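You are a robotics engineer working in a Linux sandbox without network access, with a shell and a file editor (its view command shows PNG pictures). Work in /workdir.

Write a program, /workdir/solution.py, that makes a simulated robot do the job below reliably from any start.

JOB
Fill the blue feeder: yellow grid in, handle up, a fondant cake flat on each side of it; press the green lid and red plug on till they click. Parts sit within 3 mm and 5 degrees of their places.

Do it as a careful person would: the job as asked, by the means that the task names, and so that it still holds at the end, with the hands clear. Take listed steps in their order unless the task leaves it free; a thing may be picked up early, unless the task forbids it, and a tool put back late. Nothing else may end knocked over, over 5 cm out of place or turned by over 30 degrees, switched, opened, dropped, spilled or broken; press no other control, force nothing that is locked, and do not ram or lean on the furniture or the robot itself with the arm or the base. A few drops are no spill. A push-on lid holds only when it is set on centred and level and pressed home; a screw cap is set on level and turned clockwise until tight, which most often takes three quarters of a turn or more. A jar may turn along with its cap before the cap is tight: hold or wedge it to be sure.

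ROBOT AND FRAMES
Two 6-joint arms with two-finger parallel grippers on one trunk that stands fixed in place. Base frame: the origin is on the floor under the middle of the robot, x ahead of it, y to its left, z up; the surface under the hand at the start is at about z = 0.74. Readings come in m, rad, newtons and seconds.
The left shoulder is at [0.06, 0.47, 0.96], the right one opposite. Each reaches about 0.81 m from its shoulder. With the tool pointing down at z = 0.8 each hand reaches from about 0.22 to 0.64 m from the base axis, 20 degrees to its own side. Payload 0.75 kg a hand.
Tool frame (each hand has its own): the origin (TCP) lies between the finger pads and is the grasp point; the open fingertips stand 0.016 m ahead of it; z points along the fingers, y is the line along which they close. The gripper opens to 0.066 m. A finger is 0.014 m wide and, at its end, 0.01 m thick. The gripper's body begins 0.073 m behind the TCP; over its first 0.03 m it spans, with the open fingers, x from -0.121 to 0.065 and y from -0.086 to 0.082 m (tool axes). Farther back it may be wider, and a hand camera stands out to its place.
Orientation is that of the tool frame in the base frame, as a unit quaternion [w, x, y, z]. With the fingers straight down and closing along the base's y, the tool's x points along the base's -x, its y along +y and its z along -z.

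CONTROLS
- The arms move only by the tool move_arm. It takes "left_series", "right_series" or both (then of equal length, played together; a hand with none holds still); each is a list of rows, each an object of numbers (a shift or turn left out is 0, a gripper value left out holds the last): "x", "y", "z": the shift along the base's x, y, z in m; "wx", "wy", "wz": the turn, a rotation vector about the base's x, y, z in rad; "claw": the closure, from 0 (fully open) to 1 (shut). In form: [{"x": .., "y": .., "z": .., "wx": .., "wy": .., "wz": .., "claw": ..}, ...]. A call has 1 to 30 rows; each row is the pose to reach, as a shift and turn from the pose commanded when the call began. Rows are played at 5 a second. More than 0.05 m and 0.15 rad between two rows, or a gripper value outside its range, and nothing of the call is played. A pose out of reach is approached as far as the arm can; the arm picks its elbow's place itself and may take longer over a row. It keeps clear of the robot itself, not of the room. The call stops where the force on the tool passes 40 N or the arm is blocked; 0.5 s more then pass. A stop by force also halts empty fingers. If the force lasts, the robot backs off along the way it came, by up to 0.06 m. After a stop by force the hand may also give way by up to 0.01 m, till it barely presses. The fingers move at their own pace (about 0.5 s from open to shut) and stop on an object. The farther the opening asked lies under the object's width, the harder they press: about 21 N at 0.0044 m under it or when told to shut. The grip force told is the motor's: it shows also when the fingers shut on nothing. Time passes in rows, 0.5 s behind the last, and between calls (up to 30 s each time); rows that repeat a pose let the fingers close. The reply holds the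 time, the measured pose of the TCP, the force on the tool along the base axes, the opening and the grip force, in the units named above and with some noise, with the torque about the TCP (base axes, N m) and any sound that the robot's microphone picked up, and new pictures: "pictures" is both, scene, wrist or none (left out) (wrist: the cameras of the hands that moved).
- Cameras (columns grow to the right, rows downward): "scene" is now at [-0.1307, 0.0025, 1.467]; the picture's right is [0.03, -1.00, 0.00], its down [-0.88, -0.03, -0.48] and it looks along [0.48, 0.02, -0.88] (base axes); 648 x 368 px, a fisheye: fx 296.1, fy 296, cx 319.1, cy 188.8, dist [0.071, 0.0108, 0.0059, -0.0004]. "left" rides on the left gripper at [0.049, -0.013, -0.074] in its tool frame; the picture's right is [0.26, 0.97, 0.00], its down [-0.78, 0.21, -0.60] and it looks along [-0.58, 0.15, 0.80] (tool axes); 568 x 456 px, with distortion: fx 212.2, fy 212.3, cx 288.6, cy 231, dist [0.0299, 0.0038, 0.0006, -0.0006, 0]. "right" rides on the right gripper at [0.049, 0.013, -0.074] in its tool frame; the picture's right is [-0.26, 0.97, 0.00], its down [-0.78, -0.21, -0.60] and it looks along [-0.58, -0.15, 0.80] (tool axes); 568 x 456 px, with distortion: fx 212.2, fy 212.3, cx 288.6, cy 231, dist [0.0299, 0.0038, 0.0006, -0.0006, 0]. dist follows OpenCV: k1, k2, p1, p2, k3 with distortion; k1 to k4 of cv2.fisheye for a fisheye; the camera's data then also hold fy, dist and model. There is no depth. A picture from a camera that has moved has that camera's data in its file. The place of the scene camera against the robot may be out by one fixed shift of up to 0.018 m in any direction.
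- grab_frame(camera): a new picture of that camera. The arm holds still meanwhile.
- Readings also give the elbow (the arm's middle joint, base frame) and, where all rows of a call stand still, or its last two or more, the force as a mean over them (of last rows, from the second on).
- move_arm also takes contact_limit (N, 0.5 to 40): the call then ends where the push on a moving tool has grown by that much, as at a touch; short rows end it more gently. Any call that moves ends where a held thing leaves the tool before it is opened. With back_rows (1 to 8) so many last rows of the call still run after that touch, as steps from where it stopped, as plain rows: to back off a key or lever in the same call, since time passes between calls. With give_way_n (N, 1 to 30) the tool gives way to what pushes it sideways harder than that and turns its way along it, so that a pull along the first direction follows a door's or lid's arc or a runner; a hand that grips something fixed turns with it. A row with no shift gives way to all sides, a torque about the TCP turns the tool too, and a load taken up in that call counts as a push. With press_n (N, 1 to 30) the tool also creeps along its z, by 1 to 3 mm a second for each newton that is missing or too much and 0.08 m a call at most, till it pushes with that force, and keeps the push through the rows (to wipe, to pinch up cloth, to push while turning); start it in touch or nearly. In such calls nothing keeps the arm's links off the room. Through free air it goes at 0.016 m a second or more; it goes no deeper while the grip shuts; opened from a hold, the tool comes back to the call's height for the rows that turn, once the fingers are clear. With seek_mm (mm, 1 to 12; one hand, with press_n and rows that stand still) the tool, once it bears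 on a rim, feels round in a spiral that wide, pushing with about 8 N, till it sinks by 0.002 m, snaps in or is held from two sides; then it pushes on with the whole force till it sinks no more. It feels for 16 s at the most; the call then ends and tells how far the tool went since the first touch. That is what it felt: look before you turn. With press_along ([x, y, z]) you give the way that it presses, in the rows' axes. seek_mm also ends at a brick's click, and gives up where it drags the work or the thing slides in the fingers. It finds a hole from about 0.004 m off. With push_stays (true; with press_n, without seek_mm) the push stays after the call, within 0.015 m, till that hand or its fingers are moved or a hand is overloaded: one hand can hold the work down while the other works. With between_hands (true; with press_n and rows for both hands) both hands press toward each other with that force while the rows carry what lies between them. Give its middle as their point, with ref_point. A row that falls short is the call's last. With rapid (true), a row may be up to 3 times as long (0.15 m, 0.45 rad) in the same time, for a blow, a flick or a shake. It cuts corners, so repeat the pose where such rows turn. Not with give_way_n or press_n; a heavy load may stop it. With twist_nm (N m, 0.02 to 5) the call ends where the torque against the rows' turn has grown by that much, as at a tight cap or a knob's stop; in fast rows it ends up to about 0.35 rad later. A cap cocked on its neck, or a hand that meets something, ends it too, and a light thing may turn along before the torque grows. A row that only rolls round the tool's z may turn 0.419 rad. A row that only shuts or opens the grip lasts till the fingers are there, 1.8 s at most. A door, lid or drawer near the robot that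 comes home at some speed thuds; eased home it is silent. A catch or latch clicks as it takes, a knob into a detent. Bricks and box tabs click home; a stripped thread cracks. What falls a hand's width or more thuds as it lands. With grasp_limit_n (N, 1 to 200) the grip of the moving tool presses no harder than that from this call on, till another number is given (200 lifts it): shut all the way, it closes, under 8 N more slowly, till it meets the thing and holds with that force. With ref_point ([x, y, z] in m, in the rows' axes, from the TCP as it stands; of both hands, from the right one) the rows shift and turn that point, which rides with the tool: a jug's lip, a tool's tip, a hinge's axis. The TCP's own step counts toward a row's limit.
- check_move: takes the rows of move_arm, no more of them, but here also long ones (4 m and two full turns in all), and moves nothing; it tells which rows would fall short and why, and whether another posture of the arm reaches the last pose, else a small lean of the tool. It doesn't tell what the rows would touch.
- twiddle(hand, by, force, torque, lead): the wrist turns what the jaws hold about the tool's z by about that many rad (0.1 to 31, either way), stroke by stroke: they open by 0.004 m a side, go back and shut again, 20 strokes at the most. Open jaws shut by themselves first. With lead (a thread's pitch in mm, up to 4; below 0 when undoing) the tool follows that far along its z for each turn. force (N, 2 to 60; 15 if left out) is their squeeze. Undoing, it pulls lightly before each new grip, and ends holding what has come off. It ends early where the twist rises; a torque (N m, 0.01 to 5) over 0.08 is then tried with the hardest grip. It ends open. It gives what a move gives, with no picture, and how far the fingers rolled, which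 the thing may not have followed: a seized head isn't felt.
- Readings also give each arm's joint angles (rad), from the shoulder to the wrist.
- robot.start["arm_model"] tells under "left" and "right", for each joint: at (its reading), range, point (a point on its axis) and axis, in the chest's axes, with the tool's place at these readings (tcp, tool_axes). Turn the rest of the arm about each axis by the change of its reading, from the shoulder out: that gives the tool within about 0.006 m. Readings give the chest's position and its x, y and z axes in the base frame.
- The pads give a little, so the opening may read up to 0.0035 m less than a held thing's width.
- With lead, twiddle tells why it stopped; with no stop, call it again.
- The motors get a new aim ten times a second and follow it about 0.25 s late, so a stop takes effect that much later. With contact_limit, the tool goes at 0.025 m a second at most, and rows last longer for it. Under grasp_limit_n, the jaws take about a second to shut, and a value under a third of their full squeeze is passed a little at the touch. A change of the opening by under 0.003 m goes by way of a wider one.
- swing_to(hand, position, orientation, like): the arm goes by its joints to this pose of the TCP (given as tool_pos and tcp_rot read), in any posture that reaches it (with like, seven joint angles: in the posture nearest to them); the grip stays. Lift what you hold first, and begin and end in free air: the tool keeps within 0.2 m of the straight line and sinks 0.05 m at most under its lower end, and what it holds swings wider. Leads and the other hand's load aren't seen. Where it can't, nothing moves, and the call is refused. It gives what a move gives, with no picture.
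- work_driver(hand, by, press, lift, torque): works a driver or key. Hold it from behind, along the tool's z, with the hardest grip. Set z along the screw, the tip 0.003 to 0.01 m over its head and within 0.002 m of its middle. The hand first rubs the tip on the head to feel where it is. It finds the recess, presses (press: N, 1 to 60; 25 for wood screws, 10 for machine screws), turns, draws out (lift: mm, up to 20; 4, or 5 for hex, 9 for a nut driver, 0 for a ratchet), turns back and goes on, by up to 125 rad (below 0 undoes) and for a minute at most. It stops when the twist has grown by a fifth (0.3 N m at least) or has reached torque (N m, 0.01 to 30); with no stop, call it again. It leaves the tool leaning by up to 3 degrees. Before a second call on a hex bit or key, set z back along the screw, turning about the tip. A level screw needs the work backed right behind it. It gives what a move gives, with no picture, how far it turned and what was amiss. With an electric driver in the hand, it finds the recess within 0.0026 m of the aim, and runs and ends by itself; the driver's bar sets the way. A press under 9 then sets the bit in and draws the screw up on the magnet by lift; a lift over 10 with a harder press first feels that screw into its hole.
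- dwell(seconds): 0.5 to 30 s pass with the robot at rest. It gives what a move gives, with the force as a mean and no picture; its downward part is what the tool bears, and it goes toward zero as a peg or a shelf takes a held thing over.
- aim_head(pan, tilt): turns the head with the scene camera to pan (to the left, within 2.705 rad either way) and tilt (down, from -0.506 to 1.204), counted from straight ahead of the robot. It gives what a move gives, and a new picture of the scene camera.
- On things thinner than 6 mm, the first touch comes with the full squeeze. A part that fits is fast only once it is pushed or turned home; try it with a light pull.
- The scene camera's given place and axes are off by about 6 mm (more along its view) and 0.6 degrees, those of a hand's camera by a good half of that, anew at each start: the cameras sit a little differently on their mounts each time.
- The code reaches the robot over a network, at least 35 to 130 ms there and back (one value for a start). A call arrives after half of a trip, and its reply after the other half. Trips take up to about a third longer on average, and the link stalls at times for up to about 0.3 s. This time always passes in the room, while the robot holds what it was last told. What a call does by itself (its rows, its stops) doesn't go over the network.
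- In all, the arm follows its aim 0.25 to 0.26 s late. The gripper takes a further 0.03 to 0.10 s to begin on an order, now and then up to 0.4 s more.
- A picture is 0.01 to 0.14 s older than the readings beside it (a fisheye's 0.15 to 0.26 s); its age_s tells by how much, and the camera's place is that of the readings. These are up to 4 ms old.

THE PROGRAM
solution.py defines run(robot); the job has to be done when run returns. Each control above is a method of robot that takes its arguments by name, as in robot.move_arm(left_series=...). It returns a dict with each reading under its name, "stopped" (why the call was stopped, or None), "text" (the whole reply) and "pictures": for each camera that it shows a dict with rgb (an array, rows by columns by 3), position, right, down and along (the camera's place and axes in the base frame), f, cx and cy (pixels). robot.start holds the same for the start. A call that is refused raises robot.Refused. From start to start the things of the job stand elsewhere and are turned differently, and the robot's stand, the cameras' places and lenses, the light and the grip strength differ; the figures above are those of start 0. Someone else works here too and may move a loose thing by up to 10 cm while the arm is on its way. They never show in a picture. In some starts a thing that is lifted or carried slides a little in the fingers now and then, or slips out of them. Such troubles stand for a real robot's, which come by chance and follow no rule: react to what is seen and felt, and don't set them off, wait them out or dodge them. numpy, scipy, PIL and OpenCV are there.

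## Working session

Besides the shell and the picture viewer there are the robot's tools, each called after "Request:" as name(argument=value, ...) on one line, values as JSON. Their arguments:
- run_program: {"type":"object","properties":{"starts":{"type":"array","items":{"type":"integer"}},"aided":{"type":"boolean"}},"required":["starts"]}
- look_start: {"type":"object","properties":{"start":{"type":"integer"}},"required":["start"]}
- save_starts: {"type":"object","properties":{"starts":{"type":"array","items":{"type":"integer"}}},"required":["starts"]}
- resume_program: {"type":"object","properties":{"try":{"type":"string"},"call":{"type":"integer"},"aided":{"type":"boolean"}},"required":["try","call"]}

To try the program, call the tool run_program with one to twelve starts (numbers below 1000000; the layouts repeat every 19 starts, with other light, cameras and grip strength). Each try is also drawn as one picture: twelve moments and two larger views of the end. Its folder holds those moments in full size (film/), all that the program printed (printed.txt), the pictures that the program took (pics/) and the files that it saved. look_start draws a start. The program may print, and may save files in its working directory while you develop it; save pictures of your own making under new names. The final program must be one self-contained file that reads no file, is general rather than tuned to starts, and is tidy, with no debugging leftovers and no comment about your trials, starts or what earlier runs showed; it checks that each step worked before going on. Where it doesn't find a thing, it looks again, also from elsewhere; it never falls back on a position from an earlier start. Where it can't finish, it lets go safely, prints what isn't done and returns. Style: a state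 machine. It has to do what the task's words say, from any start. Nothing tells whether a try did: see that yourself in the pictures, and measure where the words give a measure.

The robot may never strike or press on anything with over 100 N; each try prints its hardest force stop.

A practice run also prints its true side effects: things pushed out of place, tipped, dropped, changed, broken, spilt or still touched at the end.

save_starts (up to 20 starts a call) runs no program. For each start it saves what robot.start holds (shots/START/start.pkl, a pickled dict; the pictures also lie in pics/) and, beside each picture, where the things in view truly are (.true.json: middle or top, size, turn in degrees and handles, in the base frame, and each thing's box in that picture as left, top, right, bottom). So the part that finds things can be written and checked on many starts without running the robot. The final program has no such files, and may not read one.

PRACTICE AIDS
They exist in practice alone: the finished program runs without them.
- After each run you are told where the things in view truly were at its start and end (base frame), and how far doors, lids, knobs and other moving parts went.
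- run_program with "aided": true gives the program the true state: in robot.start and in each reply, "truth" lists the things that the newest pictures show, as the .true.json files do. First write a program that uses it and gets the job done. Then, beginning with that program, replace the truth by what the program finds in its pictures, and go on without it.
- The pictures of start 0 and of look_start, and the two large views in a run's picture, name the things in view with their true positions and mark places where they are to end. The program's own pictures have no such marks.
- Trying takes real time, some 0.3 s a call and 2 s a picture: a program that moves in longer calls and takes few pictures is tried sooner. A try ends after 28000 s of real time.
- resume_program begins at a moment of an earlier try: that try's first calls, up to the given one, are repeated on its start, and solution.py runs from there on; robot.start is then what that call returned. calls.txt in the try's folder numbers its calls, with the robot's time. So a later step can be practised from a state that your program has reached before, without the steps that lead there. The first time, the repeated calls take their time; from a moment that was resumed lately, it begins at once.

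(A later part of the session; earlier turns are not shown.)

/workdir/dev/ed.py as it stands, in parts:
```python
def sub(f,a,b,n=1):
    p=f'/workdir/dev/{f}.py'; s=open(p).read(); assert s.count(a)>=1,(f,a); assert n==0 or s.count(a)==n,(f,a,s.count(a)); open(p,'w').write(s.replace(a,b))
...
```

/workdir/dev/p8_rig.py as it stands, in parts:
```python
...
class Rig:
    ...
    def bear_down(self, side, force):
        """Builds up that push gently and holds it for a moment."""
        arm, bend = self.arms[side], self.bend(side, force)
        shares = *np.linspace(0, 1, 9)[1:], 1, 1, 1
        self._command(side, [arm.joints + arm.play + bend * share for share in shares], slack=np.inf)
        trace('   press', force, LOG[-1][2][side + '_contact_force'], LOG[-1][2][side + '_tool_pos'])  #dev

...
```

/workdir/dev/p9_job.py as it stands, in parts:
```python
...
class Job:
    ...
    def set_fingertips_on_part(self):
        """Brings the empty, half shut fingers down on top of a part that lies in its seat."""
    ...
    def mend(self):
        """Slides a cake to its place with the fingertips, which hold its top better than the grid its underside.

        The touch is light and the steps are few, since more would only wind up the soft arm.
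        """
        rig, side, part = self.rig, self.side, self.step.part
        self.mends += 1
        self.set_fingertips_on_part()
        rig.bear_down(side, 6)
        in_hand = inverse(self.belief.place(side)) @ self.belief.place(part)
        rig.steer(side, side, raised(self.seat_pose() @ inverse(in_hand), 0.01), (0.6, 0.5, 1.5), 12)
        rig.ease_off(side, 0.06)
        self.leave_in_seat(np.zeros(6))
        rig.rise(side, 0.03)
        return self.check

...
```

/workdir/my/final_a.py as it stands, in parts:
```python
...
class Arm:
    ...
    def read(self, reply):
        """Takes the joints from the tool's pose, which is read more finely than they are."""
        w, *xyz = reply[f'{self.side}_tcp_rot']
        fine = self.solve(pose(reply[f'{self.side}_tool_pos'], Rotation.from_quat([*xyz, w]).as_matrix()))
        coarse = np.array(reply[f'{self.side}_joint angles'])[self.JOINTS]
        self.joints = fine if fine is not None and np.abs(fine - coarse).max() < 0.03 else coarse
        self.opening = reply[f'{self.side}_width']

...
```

```bash
cd /workdir; cat dev/p7_plan.py; cat dev/hooks.py; cat dev/build.py; cat dev/ed.py
```

```text
# ------------------------------------------------------------------ planning

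Step = collections.namedtuple('Step', 'part host seats round grip_height grip_width entry drop tolerance')
CAKE_SEATS = [flat_pose(0, side * 31.5 * MM, 6.7 * MM) for side in (-1, 1)]
STEPS = (
    Step(GRID, FEEDER, [flat_pose(0, 0, 4 * MM)], False, 32 * MM, 4 * MM, 50 * MM, 0, (0.7, 0.7, 0.8)),
    *(Step(cake, FEEDER, CAKE_SEATS, False, 35 * MM, 42 * MM, 47.3 * MM, 22 * MM, (1.1, 0.7, 1.5)) for cake in CAKES),
    Step(LID, FEEDER, [flat_pose(0, 0, 46 * MM)], False, 21 * MM, 37 * MM, 8 * MM, 0, (0.8, 0.8, 0.8)),
    Step(PLUG, LID, [flat_pose(0, 0, 20 * MM)], True, 20 * MM, 30 * MM, 8 * MM, 0, (0.65, 0.65, 5.0)),
)
SEATING, RIGHTING, ROLLING = 'seating', 'righting', 'rolling'  # the last two are for parts that have fallen over
# Pick and grip are the hand's poses in the part's frame, before and after the pads have squared the part up.
Plan = collections.namedtuple('Plan', 'cost purpose side pick grip seat')
NO_PLAN = Plan(np.inf, None, None, None, None, None)
BACK_OF_BENCH, BACK_HEIGHT = 0.68, 1.0
CLUTTER_HEIGHT = 0.022
ARMS_APART = 0.045
FOLDED = np.array([-0.2, 1.8])  # the shoulder and the elbow of an arm that is drawn in
TILTS = (0, 10, -10, *range(15, 70, 5), *range(-20, -70, -10))  # of a hand against the part that it grips
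SKEWS = (0, 6, -6, 12, -12)  # the same, sideways, for a part at the edge of the arm's reach


def hand_rotation(heading, tilt):
    """Fingers down, leaning by tilt toward the heading, with the camera behind them."""
    return turn(UP * heading) @ turn([0, -tilt, 0]) @ np.diag([-1.0, 1.0, -1.0])


def touching(point, rotation):
    """The pose of a hand, so turned, whose fingertips rest on that point."""
    tips = FINGERTIPS @ rotation.T
    return pose(point - tips[tips[:, 2].argmin()], rotation)


def tilt_cost(degrees):
    """Leaning backward brings the long side of the gripper down, so that is the last resort."""
    return (degrees / 14) ** 2 + 40 * (degrees < -27)


def hand_balls(opening):
    """Balls (x, y, z, radius) that enclose a hand, in its frame. The first four are the ends of the fingers."""
    half = opening / MM / 2
    fingers = [(0, side * (half + y), z, radius)
               for y, z, radius in ((5, -2, 9), (7, -20, 10), (10.5, -42, 14), (14, -65, 18)) for side in (-1, 1)]
    chains = (((-4, -68, -102, 20), (-4, 68, -102, 20), 5), ((42, 0, -100, 21), (-55, 0, -120, 25), 2),
              ((-98, 0, -115, 30), (-4, 0, -140, 42), 2), ((-4, 0, -175, 40), (-4, 0, -210, 40), 2))
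    return np.vstack([fingers, *(np.linspace(*chain) for chain in chains)]) * MM


def finger_points(opening):
    """Points on the ends of the open fingers, in the hand's frame."""
    half = opening / MM / 2
    return np.array([(x, side * (half + y), z) for side in (-1, 1) for x in (-7, 0, 7)
                     for y, z in ((0, 6), (2, 6), (4, 6), (6, 6), (8, 6), (10, 6), (12, -2), (14, -10))]) * MM


def moved_balls(place, balls):
    return np.c_[apply(place, balls[:, :3]), balls[:, 3]]


def gap_between(balls, others):
    return (np.linalg.norm(balls[:, None, :3] - others[:, :3], axis=2) - balls[:, 3:] - others[:, 3]).min()


def hidden(eye, points, balls):
    """The share of the points that the balls hide from the eye."""
    lines = np.linspace(eye, points, 30)[:-2, :, None]
    return (np.linalg.norm(lines - balls[:, :3], axis=3) < balls[:, 3]).any((0, 2)).mean()


class Planner:
    """Chooses grips, viewpoints and paths from what is believed of the scene."""

    def __init__(self, belief):
        self.belief, self.arms = belief, belief.arms

    def strain(self, side, joints):
        """How awkward a posture is; infinite if the arm can't work in it."""
        if joints is None:
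            return np.inf
        arm = self.arms[side]
        stretch = np.linalg.norm(arm.wrist(arm.forward(joints)) - arm.shoulder)
        margin = min((joints - arm.limits[:, 0]).min(), (arm.limits[:, 1] - joints).min())
        if stretch > 0.598 or joints[4] < 0.22 or margin < 0.05:
            return np.inf
        excess = np.array([(stretch - 0.55) / 0.02, (stretch - 0.58) / 0.003,
                           (0.6 - joints[4]) / 0.15, (0.3 - margin) / 0.1])
        return (np.maximum(excess, 0) ** 2).sum() + 0.3 * joints[3] ** 2

    def balls(self, side, joints, opening=OPEN):
        """Balls round a hand, its forearm and what it holds."""
        arm, hand = self.arms[side], self.belief.hand_at(side, joints)
        forearm = np.linspace(arm.wrist(arm.forward(joints)), arm.elbow(joints), 6)[1:]
        groups = [moved_balls(hand, hand_balls(opening)), np.c_[forearm, np.full(5, 0.042)]]
        for name in self.belief.held_by(side):
            shape = SHAPES[name]
            base = [(x * shape.half_length, y * shape.half_width, 0, 0) for x in (-1, 0, 1) for y in (-1, 0, 1)]
            groups.append(moved_balls(hand @ self.belief.values[name], np.array(base)))
        return np.vstack(groups)

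    def obstacles(self, without=()):
        """The parts that no hand holds, as (base frame to box frame, half sizes)."""
        return [(inverse(self.belief.place(name) @ pose(UP * SHAPES[name].height / 2)),
                 np.array([SHAPES[name].half_length, SHAPES[name].half_width, SHAPES[name].height / 2]))
                for name in self.belief.known() if self.belief.parents[name] not in SIDES and name not in without]

    @staticmethod
    def gap(balls, obstacles, floor=TABLE):
        """The least distance from the balls to the obstacles, the table and the robot's own platform."""
        centres = balls[:, :3]
        gaps = [centres[:, 2] - floor, np.maximum(centres[:, 0] - PLATFORM_EDGE, centres[:, 2] - PLATFORM_TOP)]
        for to_box, half in obstacles:
            beyond = np.abs(apply(to_box, centres)) - half
            gaps.append(np.linalg.norm(np.maximum(beyond, 0), axis=1) + np.minimum(beyond.max(1), 0))
        return (np.min(gaps, axis=0) - balls[:, 3]).min()

    @staticmethod
    def overhang(balls):
        """How far the balls reach to the back of the bench, where tall things may stand."""
        return max(0.0, np.minimum(balls[:, 0] - BACK_OF_BENCH, BACK_HEIGHT - balls[:, 2]).max() + 0.03)

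    def effort(self, side, hand, opening, obstacles, rise):
        """The cost of working with the hand at that pose and of coming down to it from above."""
        cost = max(self.strain(side, self.belief.joints_for(side, raised(hand, up))) for up in (0, rise))
        cost += tilt_cost(-np.arcsin(hand[2, 0]) / DEG) / 2
        if np.isfinite(cost):
            balls = moved_balls(hand, hand_balls(opening))
            gap = self.gap(balls[4:], obstacles)
            cost += (max(0, 0.02 - gap) / 0.005) ** 2 + (self.overhang(balls) / 0.02) ** 2 if gap > 0 else np.inf
        return cost

    def pick_cost(self, step, side, pick, obstacles):
        hand = self.belief.place(step.part) @ pick
        if hand[2, 2] > -0.4 or abs(hand[2, 1]) > 0.55:
            return np.inf
        cost = (hand[2, 1] / 0.2) ** 2 + self.effort(side, hand, step.grip_width + 0.016, obstacles, 0.06)
        if np.isfinite(cost):
            tips = apply(hand, finger_points(step.grip_width + 0.012))
            cost += np.inf if (self.belief.heights(tips, step.part) > tips[:, 2]).any() else 0
        return cost

    def seat_cost(self, step, side, grip, seat, obstacles):
        hand = raised(self.belief.place(step.host) @ seat @ grip, step.drop)
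        return self.effort(side, hand, step.grip_width, obstacles, step.entry + 0.03 - step.drop)

    def cost(self, step, plan):
        obstacles = self.obstacles([step.part])
        return (self.pick_cost(step, plan.side, plan.pick, obstacles)
                + self.seat_cost(step, plan.side, plan.grip, plan.seat, obstacles))

    def best_turn(self, step, side, grip, seat, obstacles):
        """Of the seat's equivalent turns, the easiest with this grip. Returns its cost and the turned seat."""
        seats = [seat @ flat_pose(0, 0, 0, yaw * DEG) for yaw in range(0, 360, 20 if step.round else 180)]
        return min(((self.seat_cost(step, side, grip, seat, obstacles), seat) for seat in seats),
                   key=lambda option: option[0])

    def plan(self, step, seat):
        """The easiest way to take a part to a seat with one grip; its side is None if there is none."""
        obstacles, best = self.obstacles([step.part]), NO_PLAN
        headings, skews = (range(0, 360, 15), [0]) if step.part in (LID, PLUG) else ((0, 180), SKEWS)
        ways = list(itertools.product(headings, skews))
        for tilt, side in itertools.product(TILTS, SIDES):
            grips = [pose(UP * step.grip_height, hand_rotation(heading * DEG, tilt * DEG)) for heading, _ in ways]
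            picks = [nudged(grip, np.eye(6)[3] * skew * DEG) for grip, (_, skew) in zip(grips, ways)]
            costs = [self.pick_cost(step, side, pick, obstacles) + (skew / 3) ** 2
                     for pick, (_, skew) in zip(picks, ways) if tilt_cost(tilt) < best.cost]
            for index in np.argsort(costs)[:1 if step.round else None]:
                if costs[index] < best.cost:
                    cost, turned = self.best_turn(step, side, grips[index], seat, obstacles)
                    if costs[index] + cost < best.cost:
                        best = Plan(costs[index] + cost, SEATING, side, picks[index], grips[index], turned)
        return best

    def righting(self, step, spots):
        """The easiest way to set the plug, which has fallen over, down at one of the spots and nearer to upright."""
        obstacles, best = self.obstacles([PLUG]), NO_PLAN
        steepest = min(lean_of(self.belief.place(PLUG)) - 30 * DEG, 113 * DEG)
        grips = [pose(UP * 12 * MM, hand_rotation(heading * DEG, tilt * DEG))
                 for heading in range(0, 360, 15) for tilt in range(-180, 180, 5)]
        for side in SIDES:
            picks = [(self.pick_cost(step, side, grip, obstacles), grip) for grip in grips]
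            picks = [(cost, grip) for cost, grip in picks if cost < best.cost]
            for tilt in range(-35, 55, 5) if picks else ():
                hands = [pose((*spot[:2, 3], TABLE + 15 * MM), hand_rotation(heading * DEG, tilt * DEG))
                         for spot in spots for heading in range(0, 360, 30)]
                efforts = [self.effort(side, hand, step.grip_width, obstacles, 0.04) for hand in hands]
                for cost, grip in picks:
                    rest = hands[np.argmin(efforts)] @ inverse(grip)
                    cost += min(efforts) + lean_of(rest) / (2 * DEG)
                    if lean_of(rest) < steepest and cost < best.cost:
                        seat = inverse(self.belief.place(step.host)) @ self.belief.let_down(PLUG, rest)
                        best = Plan(cost, RIGHTING, side, grip, grip, seat)
        return best

    def rolling(self, step):
        """The easiest way to roll a cake over from its side: a fingertip draws its top along from pick to grip."""
        obstacles, best, place = self.obstacles([step.part]), NO_PLAN, self.belief.place(step.part)
        middle, seat = apply(place, UP * SHAPES[step.part].height / 2), inverse(self.belief.place(step.host)) @ place
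        top = np.r_[middle[:2], self.belief.top(step.part)]
        for tilt, side, heading, way in itertools.product(TILTS, SIDES, (0, 180), (-1, 1)):
            rotation = hand_rotation(yaw_of(place) + heading * DEG, tilt * DEG)
            ahead = way * rotation[:, 1]
            start = touching(top + ahead * (13.5 * MM - OPEN / 2), rotation)
            end = nudged(start, np.r_[ahead * 38 * MM - UP * 8 * MM, 0, 0, 0])
            cost = self.effort(side, end, OPEN, obstacles, 0.04) + 20 * (ahead[0] < -0.5 and middle[0] < 0.36)
            if cost < best.cost:
                landing = np.array([middle + place[:3, 0] * x + ahead * y
                                    for x in np.linspace(-0.05, 0.05, 11) for y in np.linspace(0.02, 0.08, 7)])
                cost += 200 * (self.belief.heights(landing, step.part) > middle[2] - 15 * MM).mean()
                cost += self.pick_cost(step, side, inverse(place) @ start, obstacles)
                if cost < best.cost:
                    best = Plan(cost, ROLLING, side, inverse(place) @ start, inverse(place) @ end, seat)
        return best

    def viewpoint(self, side, target, others):
        """Joints from which that hand's camera sees round the target, clear of the other arm's balls; or None."""
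        centre, obstacles, options = target[:3, 3], self.obstacles(), []
        rim = apply(target, [(x, y, 0) for x in (-0.058, 0, 0.058) for y in (-0.066, 0, 0.066)])
        foot, head = rim * [1, 1, 0] + UP * TABLE, self.belief.camera('scene')[:3, 3]
        for distance, elevation, heading in itertools.product((0.22, 0.26, 0.3, 0.35), (32, 42, 52), range(0, 360, 15)):
            elevation, heading = elevation * DEG, heading * DEG
            eye = centre - distance * turn(UP * heading) @ [np.cos(elevation), 0, -np.sin(elevation)]
            rotation = hand_rotation(heading, 76 * DEG - elevation)
            joints = self.belief.joints_for(side, pose(eye - rotation @ self.belief.mounts[side][:3, 3], rotation))
            cost = 0.3 * self.strain(side, joints)
            if np.isfinite(cost):
                balls = self.balls(side, joints)
                room = min(gap_between(balls, others) - ARMS_APART,
                           self.gap(balls, obstacles, TABLE + CLUTTER_HEIGHT) - 0.02)
                if room > 0.005 and not self.overhang(balls):
                    behind = np.isfinite(PLATFORM.hit(eye, unit(foot - eye))[0]).mean()
                    cost += 8 * (hidden(eye, rim, others) + behind) + 4 * hidden(head, rim, balls)
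                    cost += (distance / 0.12) ** 2 + (max(0, 0.03 - room) / 0.015) ** 2
                    cost += np.cos(2 * (heading - yaw_of(target))) ** 2 + abs(elevation / DEG - 42) / 15
                    options.append((cost + (np.abs(joints - self.arms[side].joints).max() > 0.15), joints))
        return min(options, key=lambda option: option[0])[1] if options else None

    def lifted(self, side, path):
        """The path, lifted at the shoulder wherever it would come near something on the bench."""
        obstacles, lifts = self.obstacles(), np.zeros(len(path))
        for index, joints in enumerate(path):
            while lifts[index] < 0.7:
                balls = self.balls(side, joints - SHOULDER * lifts[index])
                if self.gap(balls, obstacles, TABLE + CLUTTER_HEIGHT) > 0.02 and self.overhang(balls) < 0.015:
                    break
                lifts[index] += 0.015
        apart = np.abs(np.subtract.outer(np.arange(len(path)), np.arange(len(path))))
        lifts = (lifts - 0.025 * np.maximum(apart - 1, 0)).max(1)
        return [*(path - np.outer(lifts, SHOULDER)), path[-1]]

    def route(self, side, goal):
        """A path in joints to the goal, swung outward or drawn in if the other arm is in the way; or None."""
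        start, partner = self.arms[side].joints, self.balls(other(side), self.arms[other(side)].joints)

        def room(joints):
            return gap_between(self.balls(side, joints), partner)

        def detour(joints, kind):
            if kind == 3:
                return np.r_[joints[0], (joints[1:3] + FOLDED) / 2, joints[3:]]
            return joints - WAIST * np.clip(joints[0] + 0.3, 0, 0.35 * kind)

        if room(goal) < ARMS_APART:
            return None
        needed = min(ARMS_APART, room(start)) - 0.004
        for leave, arrive in sorted(itertools.product(range(4), repeat=2), key=sum):
            corners = [start, detour(start, leave), detour(goal, arrive), goal]
            legs = [np.linspace(a, b, int(np.ceil(np.abs(b - a).max() / 0.06)), endpoint=False)
                    for a, b in zip(corners, corners[1:])]
            path = self.lifted(side, np.vstack([*legs, goal]))
            if min(map(room, path)) > needed:
                return path
        return None

# ------------------------------------------------------------------ development hooks
import pickle, traceback, os, json
LOG, LINES, NOTES, JOB, DROPS = [], [], [], [], {}
TN = {'fondant feeder': FEEDER, 'bee grid': GRID, 'feeder lid': LID, 'vent plug': PLUG, 'fondant cake': 'cake'}
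def show(d): return '[' + ' '.join('%.1f' % v for v in np.r_[d[:3] / MM, d[3:] / DEG]) + ']'
def trace(*a):
    LINES.append(f'{len(LOG) - 1:3d} ' + ' '.join(map(str, a)))
def frozen(job):
    j = {k: v for k, v in vars(job).items() if k not in ('rig', 'refusal', 'belief', 'planner', 'todo', 'step', 'plan', 'resume', 'state_name')}
    return pickle.dumps(dict(job=j, todo=[s.part for s in job.todo], step=job.step and job.step.part, plan=job.plan and tuple(job.plan),
        rig={k: getattr(job.rig, k) for k in ('whites', 'calibrated', 'stirred', 'clicks')},
        belief={k: v for k, v in vars(job.belief).items() if k not in ('arms', 'last')},
        arms={s: (a.play, a.ways) for s, a in job.rig.arms.items()}))
def thaw(job, data):
    d, by = pickle.loads(data), {s.part: s for s in STEPS}
    vars(job).update(d['job']); vars(job.rig).update(d['rig']); vars(job.belief).update(d['belief'])
    job.todo, job.step, job.plan = [by[p] for p in d['todo']], by.get(d['step']), d['plan'] and Plan(*d['plan'])
    for s, a in job.rig.arms.items(): a.play, a.ways = d['arms'][s]
def checkpoint(job, state):
    JOB[:] = [job]; job.state_name = state.__name__
    LOG[-1][3].setdefault('states', []).append((state.__name__, frozen(job)))
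def note(camera, name, s, surprise):
    NOTES.append(name if camera == '?' else f'{camera[0]}{camera[-1]*(camera[-1]==chr(33))}:{name[:4]} ' + (f'{s.support:.2f}/{s.edges}/{surprise:.0f}' if s else '-'))
def overlay(rig, cameras, names):
    trace('   see', '  '.join(NOTES)); NOTES.clear()
    b = rig.belief
    LOG[-1][3].update(bodies={c: [(n, p) for n, (_, p) in zip(*b.bodies(c))] for c in cameras},
                      places={n: b.place(n) for n in [*b.known(), *SIDES]}, names=names,
                      belief=pickle.dumps((b.values, b.parents, b.mounts, b.cov)), lost=set(b.lost))
def true_pose(job):
    T = LOG[-1][2].get('truth')
    if not T or not job.step: return ''
    p = job.belief.place(job.step.part); c = apply(p, UP * SHAPES[job.step.part].height / 2)
    return 'EST %s tilt %.0f TRUE %s' % (np.round(c * 1e3), np.arccos(min(1, p[2, 2])) / DEG, sorted({(*(round(v * 1e3) for v in t['centre']), t.get('tilt')) for t in T if TN.get(t['name'], '-') in job.step.part}))
def true_offset(job):
    T = LOG[-1][2].get('truth')
    if not T: return ''
    hosts = [t for t in T if TN.get(t['name']) == job.step.host]
    parts = [t for t in T if TN.get(t['name'], '-') in job.step.part]
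    if not hosts or not parts: return ''
    h, mine = hosts[0], job.belief.place(job.step.host)
    yaw = yaw_of(mine) + wrapped(h['yaw'] * DEG - yaw_of(mine), np.pi) if job.step.host == FEEDER else yaw_of(mine)
    offs = [turn(-UP * yaw) @ (np.array(p['centre']) - h['centre']) - job.plan.seat[:3, 3] * [1, 1, 0] for p in parts]
    k = int(np.argmin([np.hypot(*o[:2]) for o in offs]))
    return 'TRUE %.1f %.1f z%.0f yaw%.0f feeder %s' % (*offs[k][:2] / MM, parts[k]['centre'][2] * 1e3, wrapped(parts[k]['yaw'] * DEG - yaw, np.pi) / DEG, [round(c * 1e3) for c in h['centre']])
class Recorder:
    def __init__(s, robot):
        s._r, s.start, s.Refused = robot, robot.start, robot.Refused
        s.rng = np.random.default_rng(int(abs(robot.start['left_contact_force'][0] * 977 + robot.start['right_joint angles'][0] * 1e4)) + CONFIG.get('seed', 0))
    def drop(s, kw):
        """test aid: opens the fingers part of the way through a move"""
        job = JOB[0] if JOB else None
        if not (job and job.holding and CONFIG.get('drops')) or job.plan.purpose != SEATING: return None
        part, key = job.step.part, job.side + '_series'
        if part not in DROPS: DROPS[part] = list(CONFIG['drops'].get(part.split()[-1], []))
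        rows = kw.get(key)
        if not DROPS[part] or not rows or 'wx' not in rows[-1]: return None
        when = DROPS[part][0]
        if when == 'any': when = DROPS[part][0] = s.rng.choice(['late', 'late', 'travel', 'over', 'near'])
        if job.state_name != ('carry' if when in ('late', 'travel') else 'align' if when == 'over' else 'lower' + '_cake' * (part in CAKES)): return None
        DROPS[part].pop(0)
        cut = int(len(rows) * s.rng.uniform(*{'late': (0.7, 1.0), 'travel': (0.1, 0.7)}.get(when, (0, 0)))) + 1
        claw = float(1 - (job.step.grip_width + 0.008) / OPEN)
        rows = [dict(r) for r in rows[:cut]]; rows[-1]['claw'] = claw
        rows += [dict(rows[-1])] * 2
        trace('   DROP', part, when, cut, len(kw[key]))
        s._r.move_arm(**{key: rows[-30:]}); LOG.append(('move_arm', {key: rows}, LOG[-1][2], {}))
        return {key: [{'claw': 1.0}, {'claw': 1.0}]}
    def __getattr__(s, name):
        def call(**kw):
            if LOG[-1][2]['t'] > CONFIG.get('cap', 1500): raise RuntimeError('dev time cap')
            dropped = name == 'move_arm' and s.drop(kw)
            rep = getattr(s._r, name)(**(dropped or kw))
            if dropped: rep = dict(rep, stopped='dropped for the test'); s.resync = True
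            LOG.append((name, kw, rep, {}))
            extra = [l for l in rep['text'].split('\n') if not l.startswith(('left', 'right', 'chest', 'head', 't:', 'stops so far'))]
            if extra: trace('   TEXT', ' | '.join(extra)[:300])
            return rep
        return call
def tip_cakes():
    """test aid: rolls each cake onto its side first"""
    plain, done, tips = Job.choose, set(), []
    def choose(self):
        state = plain(self)
        if state == self.approach and self.step.part in CAKES and self.step.part not in done:
            tips.append(self.step.part)
            if tips.count(self.step.part) >= CONFIG['tip']: done.add(self.step.part)
            plan = self.planner.rolling(self.step); self.setbacks = 0
            if self.plan.purpose != ROLLING: plan = plan._replace(**{k: nudged(getattr(plan, k), np.r_[unit(plan.grip[:3, 3] - plan.pick[:3, 3]) * 2 * MM, 0, 0, 0]) for k in ('pick', 'grip')}) if plan.side else plan
            if plan.side: self.plan = plan; trace('   DROP tip', self.step.part)
        return state
    Job.choose = choose
def misplace_cake():
    """test aid: sets the earlier cake off its place"""
    plain, true = Job.choose, {}
    def choose(self):
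        for part in list(true):
            if part in self.seats: self.seats[part] = true.pop(part)
        state = plain(self)
        if state == self.approach and self.step.part in CAKES and not set(CAKES) & set(self.seats):
            true[self.step.part] = self.plan.seat
            self.plan = self.plan._replace(seat=nudged(self.plan.seat, np.array(CONFIG['misplace']) * np.repeat([MM, DEG], 3)))
        return state
    Job.choose = choose
def wander():
    """test aid: has each cake mended to several random spots"""
    plain, left, true, rng = Job.check, {}, {}, np.random.default_rng(CONFIG.get('seed', 1))
    def check(self):
        part, todo, seats, reviewed = self.step.part, list(self.todo), dict(self.seats), self.reviewed
        state = plain(self)
        if part in CAKES and len(self.todo) < len(todo) and left.setdefault(part, CONFIG['wander']) > 0:
            left[part] -= 1; true.setdefault(part, self.plan.seat); self.todo, self.seats = todo, seats
            while True:
                seat = nudged(true[part], np.r_[rng.uniform(-3, 3) * MM, rng.uniform(-3.5, 3.5) * MM, 0, 0, 0, rng.uniform(-1, 1) * DEG] * (left[part] > 0))
                if not left[part] or np.linalg.norm((seat - self.plan.seat)[:3, 3]) > 2 * MM: break
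            self.plan = self.plan._replace(seat=seat); trace('   WANDER', show(self.offset()))
            return self.mend
        return state
    Job.check = check
def run(robot):
    if CONFIG.get('wander'): wander()
    if CONFIG.get('misplace'): misplace_cake()
    if CONFIG.get('tip'): tip_cakes()
    rec = Recorder(robot)
    try:
        if 'resume' in CONFIG:
            folder, call = CONFIG['resume'][:2]
            old = pickle.load(open(f'/workdir/runs/{folder}/log.pkl', 'rb'))
            LOG.extend([old[0]] + [(n, k, {**r, 'pictures': {}}, {}) for n, k, r, _ in old[1:call]] + [('resume', {}, robot.start, {})])
            rec.start = old[0][2]
            job = Job(rec)
            for a in job.rig.arms.values(): a.read(robot.start)
            job.resume, data = [st for st in old[call][3]['states'] if st[0] == CONFIG['resume'][2]][0]
            thaw(job, data); del old
            exec(CONFIG.get('patch', ''))
        else:
            LOG.append(('start', {}, robot.start, {}))
            job = Job(rec)
            job.todo = [s for s in STEPS if s.part in CONFIG.get('todo', SHAPES)]
            exec(CONFIG.get('patch', ''))
        job.run()
    except Exception:
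        trace(traceback.format_exc()); print(traceback.format_exc()[-600:])
    finally:
        open('trace.txt', 'w').write('\n'.join(LINES) + '\n')
        pickle.dump(LOG, open('log.pkl', 'wb'))
        print('t', LOG[-1][2]['t'], '; '.join(l.split('FINAL offset')[1] for l in LINES if 'FINAL' in l))
import sys,re
parts=('p1_geom','p2_shapes','p2b_parts','p3_view','p4_search','p5_arm','p6_belief','p7_plan','p8_rig','p9_job')
src='\n'.join(open(f'/workdir/dev/{f}.py').read() for f in parts)
if 'final' in sys.argv: src=''.join(l for l in src.splitlines(True) if not l.rstrip().endswith('#dev'))
else: src+=open('/workdir/dev/hooks.py').read()+'CONFIG = '+(sys.argv[1] if len(sys.argv)>1 else '{}')+'\n'
src=re.sub(r'\n{4,}','\n\n\n',src); src=re.sub(r'([^\n])\n\n(# -{20})',r'\1\n\n\n\2',src)
compile(src,'solution','exec')
open('/workdir/solution.py','w').write(src); print(len(src.splitlines()),'lines')
def sub(f,a,b,n=1):
    p=f'/workdir/dev/{f}.py'; s=open(p).read(); assert s.count(a)>=1,(f,a); assert n==0 or s.count(a)==n,(f,a,s.count(a)); open(p,'w').write(s.replace(a,b))
def between(f,a,b,new):
    p=f'/workdir/dev/{f}.py'; s=open(p).read(); i=s.index(a); j=len(s) if b is None else s.index(b,i); open(p,'w').write(s[:i]+new+s[j:])
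```

```bash
cd /workdir; cat dev/tr.sh; cat dev/t39.py; grep -n -E "WANDER|FINAL|steer|press|TROUBLE|== mend" runs/060_start284/trace.txt | cut -c1-230 | sed -n 1,120p
```

```text
#!/bin/bash
# brief trace of a run
grep -E "DROP|TROUBLE|TEXT|FINAL|searched|plan |Traceback|Error|== (mend|set_down|give_up|inspect)" /workdir/runs/$1/trace.txt | cut -c1-${2:-200}
exec(open('/workdir/dev/lib.py').read())
np.set_printoptions(precision=1,suppress=True,linewidth=220)
run,side=sys.argv[1:3]
log=pickle.load(open(f'runs/{run}/log.pkl','rb')); arm=Arm(side,log[0][2])
for i,j in eval(sys.argv[3]):
    arm.read(log[i][2]); q0=arm.joints.copy(); print(run,np.round(q0,2).tolist())
    cmd=np.zeros(6)
    for k in range(i+1,j):
        n,kw,r,_=log[k]; row=kw[side+'_series'][-1]
        step=np.array([row.get(a,0) for a in ('x','y','z','wx','wy','wz')])
        J=arm.slopes(arm.forward(arm.joints)); cmd+=np.linalg.solve(J,step)
        arm.read(r); J=arm.slopes(arm.forward(arm.joints)); tau=J.T@np.r_[r[side+'_contact_force'],r[side+'_moment']]
        print(k,'dq',(arm.joints-q0)*1e3,'cmd',cmd*1e3,'F',r[side+'_contact_force'],'tau',tau,np.array(r[side+'_tool_pos'])*1e3)
11: 17    steer 1.4/28 0.3/25 0.4/20 0.3/16 0.8/15 0.6/9 0.8/5 1.0/1 [-0.9 1.1 1.3 0.5 0.4 0.1]
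23: 33    steer 1.3/7 1.7/3 1.3/3 0.9/2 0.8/0 [0.4 -0.3 0.1 -0.1 -0.2 -0.0]
27: 42    steer 0.7/17 1.3/15 1.1/11 1.2/8 0.8/4 1.3/1 1.6/-1 1.3/0 0.6/1 [0.2 -0.3 1.2 -0.4 -0.3 -0.1]
35: 48 FINAL offset grid [-0.3 -0.1 0.6 0.0 -0.3 0.2] TRUE -1.0 -0.0 z767 yaw1 feeder [526, 41, 767]
42: 59    steer 0.7/18 0.9/13 0.7/10 0.4/7 0.6/3 0.5/0 [0.5 0.6 0.2 0.2 -0.6 0.3]
54: 71    steer 1.8/9 0.6/4 0.6/2 0.6/0 [-0.7 0.7 0.3 -0.4 0.2 0.0]
58: 86    steer 0.8/27 0.5/26 0.9/24 0.7/21 0.8/16 1.8/12 1.6/9 1.1/4 1.2/1 1.3/0 1.0/0 1.9/0 1.1/1 1.4/0 0.6/0 [-0.4 -0.1 0.2 -1.1 -0.1 -0.2]
65: 90 FINAL offset first cake [0.1 -0.3 0.2 0.0 -0.1 -0.3] TRUE -0.6 0.5 z766 yaw-0 feeder [526, 41, 767]
66: 90    WANDER [0.0 -3.4 0.2 0.0 -0.1 0.4]
67: 90 == mend first cake
69: 99    steer 0.3/22 0.3/20 0.4/15 0.4/11 0.4/7 0.5/3 0.8/-2 [-1.0 0.7 -1.9 0.1 0.1 0.1]
70:100    press 6 [3.3, -1.9, 13.9] [0.4928, 0.0396, 0.8016]
71:105    steer 6.9/-10 4.6/-10 2.1/-10 2.4/-10 2.3/-10 0.8/-10 [0.3 0.4 -9.5 -0.3 1.1 0.2]
74:108 FINAL offset first cake [-0.3 -0.9 0.2 0.0 -0.1 0.1] TRUE -0.7 -0.7 z766 yaw0 feeder [526, 41, 767]
75:108    WANDER [-2.9 3.6 0.2 0.0 -0.1 -0.5]
76:108 == mend first cake
78:116    steer 1.3/24 2.1/17 1.1/15 0.8/12 0.7/7 0.2/4 0.2/0 [-0.0 0.3 0.2 -0.3 -0.7 -0.1]
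79:117    press 6 [1.3, -0.3, 14.8] [0.4905, 0.0399, 0.8016]
80:129    steer 8.7/-10 8.3/-10 7.3/-10 7.6/-10 7.8/-10 1.8/-10 2.7/-9 2.2/-9 2.2/-9 2.1/-9 2.2/-10 2.2/-10 [0.9 1.1 -9.4 2.5 -1.8 0.1]
83:132 FINAL offset first cake [1.6 -0.0 0.2 -0.0 -0.1 -0.5] TRUE 1.8 0.9 z766 yaw-1 feeder [526, 41, 767]
84:132    WANDER [7.1 -3.1 0.2 -0.0 -0.1 -0.7]
85:132 == mend first cake
87:139    steer 1.0/16 0.8/10 0.2/7 0.2/3 0.5/1 [0.1 -0.7 0.9 -0.3 0.4 -0.1]
88:140    press 6 [-5.9, 4.6, 11.7] [0.4935, 0.0441, 0.8018]
89:152    steer 13.2/-10 10.2/-10 5.2/-9 1.9/-9 2.0/-9 2.0/-9 1.8/-9 1.9/-9 2.0/-10 2.0/-10 2.2/-10 2.2/-10 [-0.7 -1.0 -9.7 -1.4 0.7 -0.1]
92:155 FINAL offset first cake [2.4 0.0 0.2 0.0 -0.1 -0.9] TRUE 2.2 0.7 z766 yaw-1 feeder [526, 41, 767]
93:155 == mend first cake
95:163    steer 1.1/21 0.2/20 0.2/16 0.4/13 1.2/6 0.4/4 0.1/1 [0.0 -0.2 1.2 -0.0 -0.7 -0.2]
96:164    press 6 [-0.6, 0.9, 12.8] [0.4904, 0.0408, 0.802]
97:168    steer 4.0/-10 3.2/-10 3.0/-10 2.9/-10 0.6/-10 [0.2 -0.2 -9.8 -1.0 0.7 0.2]
100:171 FINAL offset first cake [0.1 0.1 0.1 0.0 -0.1 -0.5] TRUE -0.8 0.7 z766 yaw-0 feeder [526, 41, 767]
101:171    WANDER [-2.8 1.9 0.1 0.0 -0.1 -0.4]
102:171 == mend first cake
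104:179    steer 0.5/23 0.8/19 0.3/16 0.6/12 0.1/8 0.1/5 0.4/0 [-0.2 0.6 0.4 -0.1 -0.5 0.0]
105:180    press 6 [2.6, -2.0, 12.4] [0.4896, 0.038, 0.8018]
106:189    steer 6.1/-10 5.9/-10 5.8/-10 5.6/-10 5.3/-10 5.3/-10 5.3/-10 5.1/-10 3.2/-10 0.6/-10 [0.3 -0.1 -10.0 4.0 -2.4 0.0]
109:192 FINAL offset first cake [0.7 -0.4 0.2 0.0 -0.1 -0.2] TRUE 0.4 0.5 z766 yaw0 feeder [526, 41, 767]
116:202    steer 1.7/17 0.4/16 0.1/11 0.5/7 0.3/3 0.4/-1 [0.3 -0.5 -0.9 -0.3 -1.0 0.3]
128:219    steer 1.8/11 0.8/7 1.0/8 1.3/6 0.8/1 [-1.0 0.6 1.1 -0.1 0.2 0.1]
132:230    steer 1.5/28 0.9/27 2.4/25 0.8/22 0.7/16 1.6/10 0.3/8 0.9/4 1.2/1 1.2/-1 0.7/-0 [0.2 -0.8 -0.2 -0.7 -0.6 0.1]
139:234 FINAL offset second cake [1.3 -2.3 0.1 -0.0 -0.0 -1.0] TRUE 0.6 -2.5 z766 yaw-1 feeder [526, 41, 767]
140:234 == mend second cake
142:244    steer 0.3/22 0.5/20 1.5/12 0.5/10 0.2/8 0.5/4 1.1/-4 0.1/-2 [0.1 -0.1 -2.0 -0.4 -1.1 -0.2]
143:245    press 6 [5.1, -2.7, 5.6] [0.5559, 0.0432, 0.7989]
144:253    steer 5.0/-10 3.0/-10 2.2/-10 2.5/-10 1.4/-10 1.6/-10 2.0/-10 2.0/-10 0.2/-10 [0.1 0.1 -9.9 -0.5 1.4 -0.1]
147:256 FINAL offset second cake [1.0 -2.2 0.1 -0.0 -0.0 -1.0] TRUE 0.6 -2.5 z766 yaw-1 feeder [526, 41, 767]
148:256 == mend second cake
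150:264    steer 1.6/18 1.1/12 0.3/12 0.5/7 1.2/6 0.7/3 0.5/0 [-0.4 -0.6 0.5 -0.7 -0.3 -0.1]
151:265    press 6 [-5.3, 3.3, 10.2] [0.5555, 0.0437, 0.7989]
152:269    steer 4.8/-10 1.6/-10 1.6/-10 1.1/-9 0.6/-10 [-0.2 -0.3 -9.7 -0.4 1.7 0.0]
155:272 FINAL offset second cake [0.9 -2.4 0.1 -0.0 0.0 -1.0] TRUE 0.6 -2.5 z766 yaw-1 feeder [526, 41, 767]
156:272 == mend second cake
158:283    steer 2.0/5 1.1/2 1.2/1 0.5/2 0.7/3 0.8/3 0.7/2 0.4/0 [0.5 -0.3 0.0 0.0 -0.9 -0.1]
159:284    press 6 [-3.3, 3.0, 10.4] [0.5554, 0.0435, 0.7987]
160:289    steer 5.0/-10 3.9/-10 2.2/-10 1.1/-10 3.7/-9 0.6/-10 [0.1 -0.3 -9.6 -0.2 1.9 -0.3]
163:292 FINAL offset second cake [1.0 -2.4 0.1 -0.0 -0.0 -1.0] TRUE 0.6 -2.5 z766 yaw-1 feeder [526, 41, 767]
164:292 == mend second cake
166:302    steer 1.3/20 1.2/17 0.8/15 0.3/10 0.5/9 1.0/8 0.2/3 1.2/-3 0.1/-3 [-0.1 0.1 -2.8 -0.8 -0.6 0.2]
167:303    press 6 [11.7, -5.6, 7.0] [0.556, 0.0433, 0.7986]
168:307    steer 5.0/-10 1.9/-10 1.6/-9 1.5/-9 0.9/-9 [0.1 0.5 -9.3 -0.2 2.0 0.1]
171:310 FINAL offset second cake [1.1 -2.3 0.1 -0.1 -0.0 -0.9] TRUE 0.6 -2.5 z766 yaw-1 feeder [526, 41, 767]
172:310    WANDER [1.4 0.2 0.1 -0.1 -0.0 -0.7]
173:310 == mend second cake
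175:319    steer 1.5/20 1.2/17 0.2/13 0.1/8 0.2/5 0.8/3 1.1/1 0.3/-0 [-0.2 -0.3 -0.3 -0.6 -1.2 0.2]
176:320    press 6 [-2.3, 0.0, 7.5] [0.5539, 0.0446, 0.7988]
177:322    steer 2.4/-10 1.5/-10 0.6/-9 [-0.3 0.1 -9.5 -0.5 0.6 -0.1]
180:325 FINAL offset second cake [1.3 0.1 0.1 -0.1 -0.0 -0.7] TRUE 0.9 0.1 z766 yaw-1 feeder [526, 41, 767]
181:325    WANDER [2.3 -2.3 0.1 -0.1 -0.0 -1.9]
182:325 == mend second cake
184:335    steer 1.4/21 1.0/21 0.3/17 0.6/14 0.8/12 0.4/7 1.0/1 0.4/2 0.8/1 [1.2 -0.2 0.9 -1.1 -1.8 -0.1]
185:336    press 6 [3.6, -1.2, 9.5] [0.5555, 0.0441, 0.7986]
186:339    steer 6.1/-10 4.1/-10 1.9/-9 0.8/-9 [-0.4 -0.1 -9.1 -0.8 2.9 0.0]
189:342 FINAL offset second cake [2.2 -2.2 0.2 -0.1 -0.0 -1.9] TRUE 1.9 -2.4 z766 yaw-1 feeder [526, 41, 767]
190:342 == mend second cake
192:351    steer 0.5/29 0.4/22 0.4/20 0.4/15 0.4/13 1.3/3 0.3/2 0.3/-0 [-0.4 0.1 -0.3 -0.8 -0.6 -0.1]
193:352    press 6 [-5.3, 2.4, 10.5] [0.5564, 0.043, 0.7985]
194:357    steer 5.8/-10 2.3/-9 1.8/-9 1.8/-9 1.7/-9 0.7/-9 [0.1 0.4 -9.1 -0.6 2.4 -0.0]
197:360 FINAL offset second cake [1.8 -2.1 0.1 -0.0 0.1 -2.1] TRUE 1.9 -2.4 z766 yaw-1 feeder [526, 41, 767]
198:360 == mend second cake
200:368    steer 0.5/23 1.2/18 0.8/19 0.3/13 0.9/9 0.4/4 0.5/-0 [-0.7 0.3 -0.2 0.2 -0.1 0.0]
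201:369    press 6 [4.1, -2.0, 9.2] [0.556, 0.0431, 0.7987]
202:372    steer 5.4/-10 3.3/-9 1.8/-9 0.6/-9 [0.0 0.3 -9.3 -0.9 2.9 0.2]
205:375 FINAL offset second cake [2.0 -2.1 0.2 -0.0 0.0 -1.9] TRUE 1.9 -1.4 z766 yaw-1 feeder [526, 41, 767]
206:375 == mend second cake
208:384    steer 1.1/22 0.2/20 0.4/17 0.3/13 0.5/7 1.1/1 1.2/1 0.2/1 [0.3 0.2 1.2 -0.1 -1.2 0.1]
209:385    press 6 [2.9, -1.3, 5.5] [0.5539, 0.0442, 0.799]
210:388    steer 5.6/-10 5.2/-9 1.8/-9 1.0/-9 [-0.2 0.5 -9.3 -1.1 2.9 -0.1]
213:391 FINAL offset second cake [2.0 -2.0 0.2 -0.1 0.0 -1.9] TRUE 1.9 -1.4 z766 yaw-1 feeder [526, 41, 767]
214:391    WANDER [-2.1 -3.7 0.2 -0.1 0.0 -1.1]
215:391 == mend second cake
217:400    steer 0.3/24 1.0/22 0.4/19 0.5/15 0.6/9 0.9/5 1.0/3 0.3/-1 [-0.5 -0.0 -0.6 -0.4 -0.4 -0.0]
218:401    press 6 [-11.3, 6.4, 11.0] [0.5543, 0.0424, 0.7985]
219:404    steer 8.0/-10 5.4/-9 1.8/-9 0.2/-9 [0.0 0.1 -9.3 0.9 2.4 -0.2]
222:407 FINAL offset second cake [-1.7 -3.5 0.2 -0.0 0.1 -1.1] TRUE -2.2 -3.1 z766 yaw-1 feeder [526, 41, 767]
223:407 == mend second cake
225:415    steer 1.3/28 0.2/23 0.5/19 1.0/13 0.7/6 0.2/5 0.4/-3 [-0.5 0.4 -2.6 0.2 -0.2 0.1]
226:416    press 6 [-8.1, 4.0, 10.2] [0.557, 0.0435, 0.7985]
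227:422    steer 7.6/-10 2.2/-9 1.5/-9 1.4/-9 2.0/-9 2.0/-9 0.9/-9 [-0.3 0.4 -9.0 1.0 2.1 -0.3]
230:425 FINAL offset second cake [0.3 0.3 0.1 -0.0 0.1 -1.4] TRUE -0.3 1.0 z766 yaw-1 feeder [526, 41, 767]
231:425    WANDER [3.0 1.9 0.1 -0.0 0.1 -1.4]
232:425 == mend second cake
234:434    steer 0.5/24 1.4/17 1.4/18 0.6/13 0.3/9 0.2/5 1.4/-2 0.4/-0 [-0.6 0.1 -0.0 -0.3 -0.5 -0.2]
235:435    press 6 [-5.7, 2.6, 7.8] [0.5528, 0.0457, 0.7989]
236:439    steer 6.6/-10 3.3/-10 2.5/-10 1.6/-10 0.7/-10 [-0.2 0.3 -9.9 -1.3 0.6 -0.1]
239:442 FINAL offset second cake [2.8 1.8 0.1 -0.0 0.1 -1.2] TRUE 2.5 2.5 z766 yaw-1 feeder [526, 41, 767]
240:442 == mend second cake
242:450    steer 1.3/27 0.8/23 1.2/16 1.6/10 1.3/10 0.1/5 0.8/-0 [-1.2 0.4 -0.1 -0.4 0.1 -0.0]
243:451    press 6 [4.7, -1.9, 9.3] [0.5521, 0.0448, 0.7988]
244:456    steer 6.1/-10 5.9/-10 2.3/-10 1.2/-9 1.5/-10 0.6/-10 [-0.3 0.1 -9.6 -1.2 0.3 -0.1]
247:459 FINAL offset second cake [2.8 1.9 0.1 -0.1 0.1 -1.2] TRUE 2.5 2.5 z766 yaw-1 feeder [526, 41, 767]
248:459 == mend second cake
250:468    steer 0.6/26 0.5/24 0.3/21 0.9/15 0.4/13 1.2/4 1.1/5 0.4/0 [0.0 -0.5 0.3 -0.7 -0.4 -0.0]
251:469    press 6 [10.5, -5.4, 10.2] [0.5511, 0.0446, 0.7986]
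252:473    steer 6.3/-10 5.4/-10 1.8/-10 1.2/-10 0.9/-10 [-0.4 0.3 -9.7 -1.1 0.6 0.0]
255:476 FINAL offset second cake [2.9 1.9 0.1 -0.1 0.1 -1.3] TRUE 2.5 2.5 z766 yaw-1 feeder [526, 41, 767]
256:476 == mend second cake
258:486    steer 0.8/23 0.6/22 0.3/17 0.2/14 0.3/9 1.1/3 1.5/-1 1.0/-1 0.6/-3 [0.2 0.8 -3.4 -0.1 -0.4 0.4]
259:487    press 6 [-2.9, 1.0, 5.9] [0.5512, 0.0458, 0.7988]
260:491    steer 6.3/-10 4.3/-10 3.3/-10 1.1/-9 0.8/-10 [-0.2 0.4 -9.9 -1.3 0.2 -0.1]
263:494 FINAL offset second cake [2.9 2.0 0.1 -0.1 0.0 -1.2] TRUE 2.5 2.5 z766 yaw-1 feeder [526, 41, 767]
```

```bash
cd /workdir; cp -r dev dev_bak12; python3 - <<'E'
exec(open('dev/ed.py').read())
sub('p9_job',"""        The touch is light and the steps are few, since more would only wind up the soft arm.
        \"\"\"
        rig, side, part = self.rig, self.side, self.step.part
        self.mends += 1
        self.set_fingertips_on_part()
        rig.bear_down(side, 6)
""","""        The touch is light at first and the steps are few, since more would only wind up the soft arm.
        \"\"\"
        rig, side, part = self.rig, self.side, self.step.part
        self.mends += 1
        self.set_fingertips_on_part()
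        rig.bear_down(side, 4 + 2.5 * self.mends)
""")
E
python3 dev/build.py "{'todo':['grid','first cake','second cake'],'wander':3}"; cat dev/t28.py
```

```text
2219 lines
import glob,re,numpy as np
np.set_printoptions(precision=1,suppress=True,linewidth=200)
rows=[]
for f in sorted(glob.glob('runs/0[2-9]*/trace.txt')):
    if f<'runs/026': continue
    last=None; mend=False
    for l in open(f):
        if '== mend' in l: mend=True
        m=re.search(r'FINAL offset (\w+ cake) \[(.*?)\]',l)
        if m:
            o=np.array(m[2].split(),float)[[0,1,5]]
            if mend and last and last[0]==m[1]: rows.append((f[5:18],last[1],o))
            last=(m[1],o); mend=False
for r in rows: print(*r, (r[2]-r[1]))
A=np.array([r[1] for r in rows]); B=np.array([r[2] for r in rows])
for k in range(3):
    for lo,hi in ((0,1),(1,2),(2,3),(3,9)):
        m=(abs(A[:,k])>=lo)&(abs(A[:,k])<hi)
        if m.any(): print(k,lo,hi,m.sum(),'left mean %.2f sd %.2f'%((B[m,k]*np.sign(A[m,k])).mean(),(B[m,k]*np.sign(A[m,k])).std()))
```

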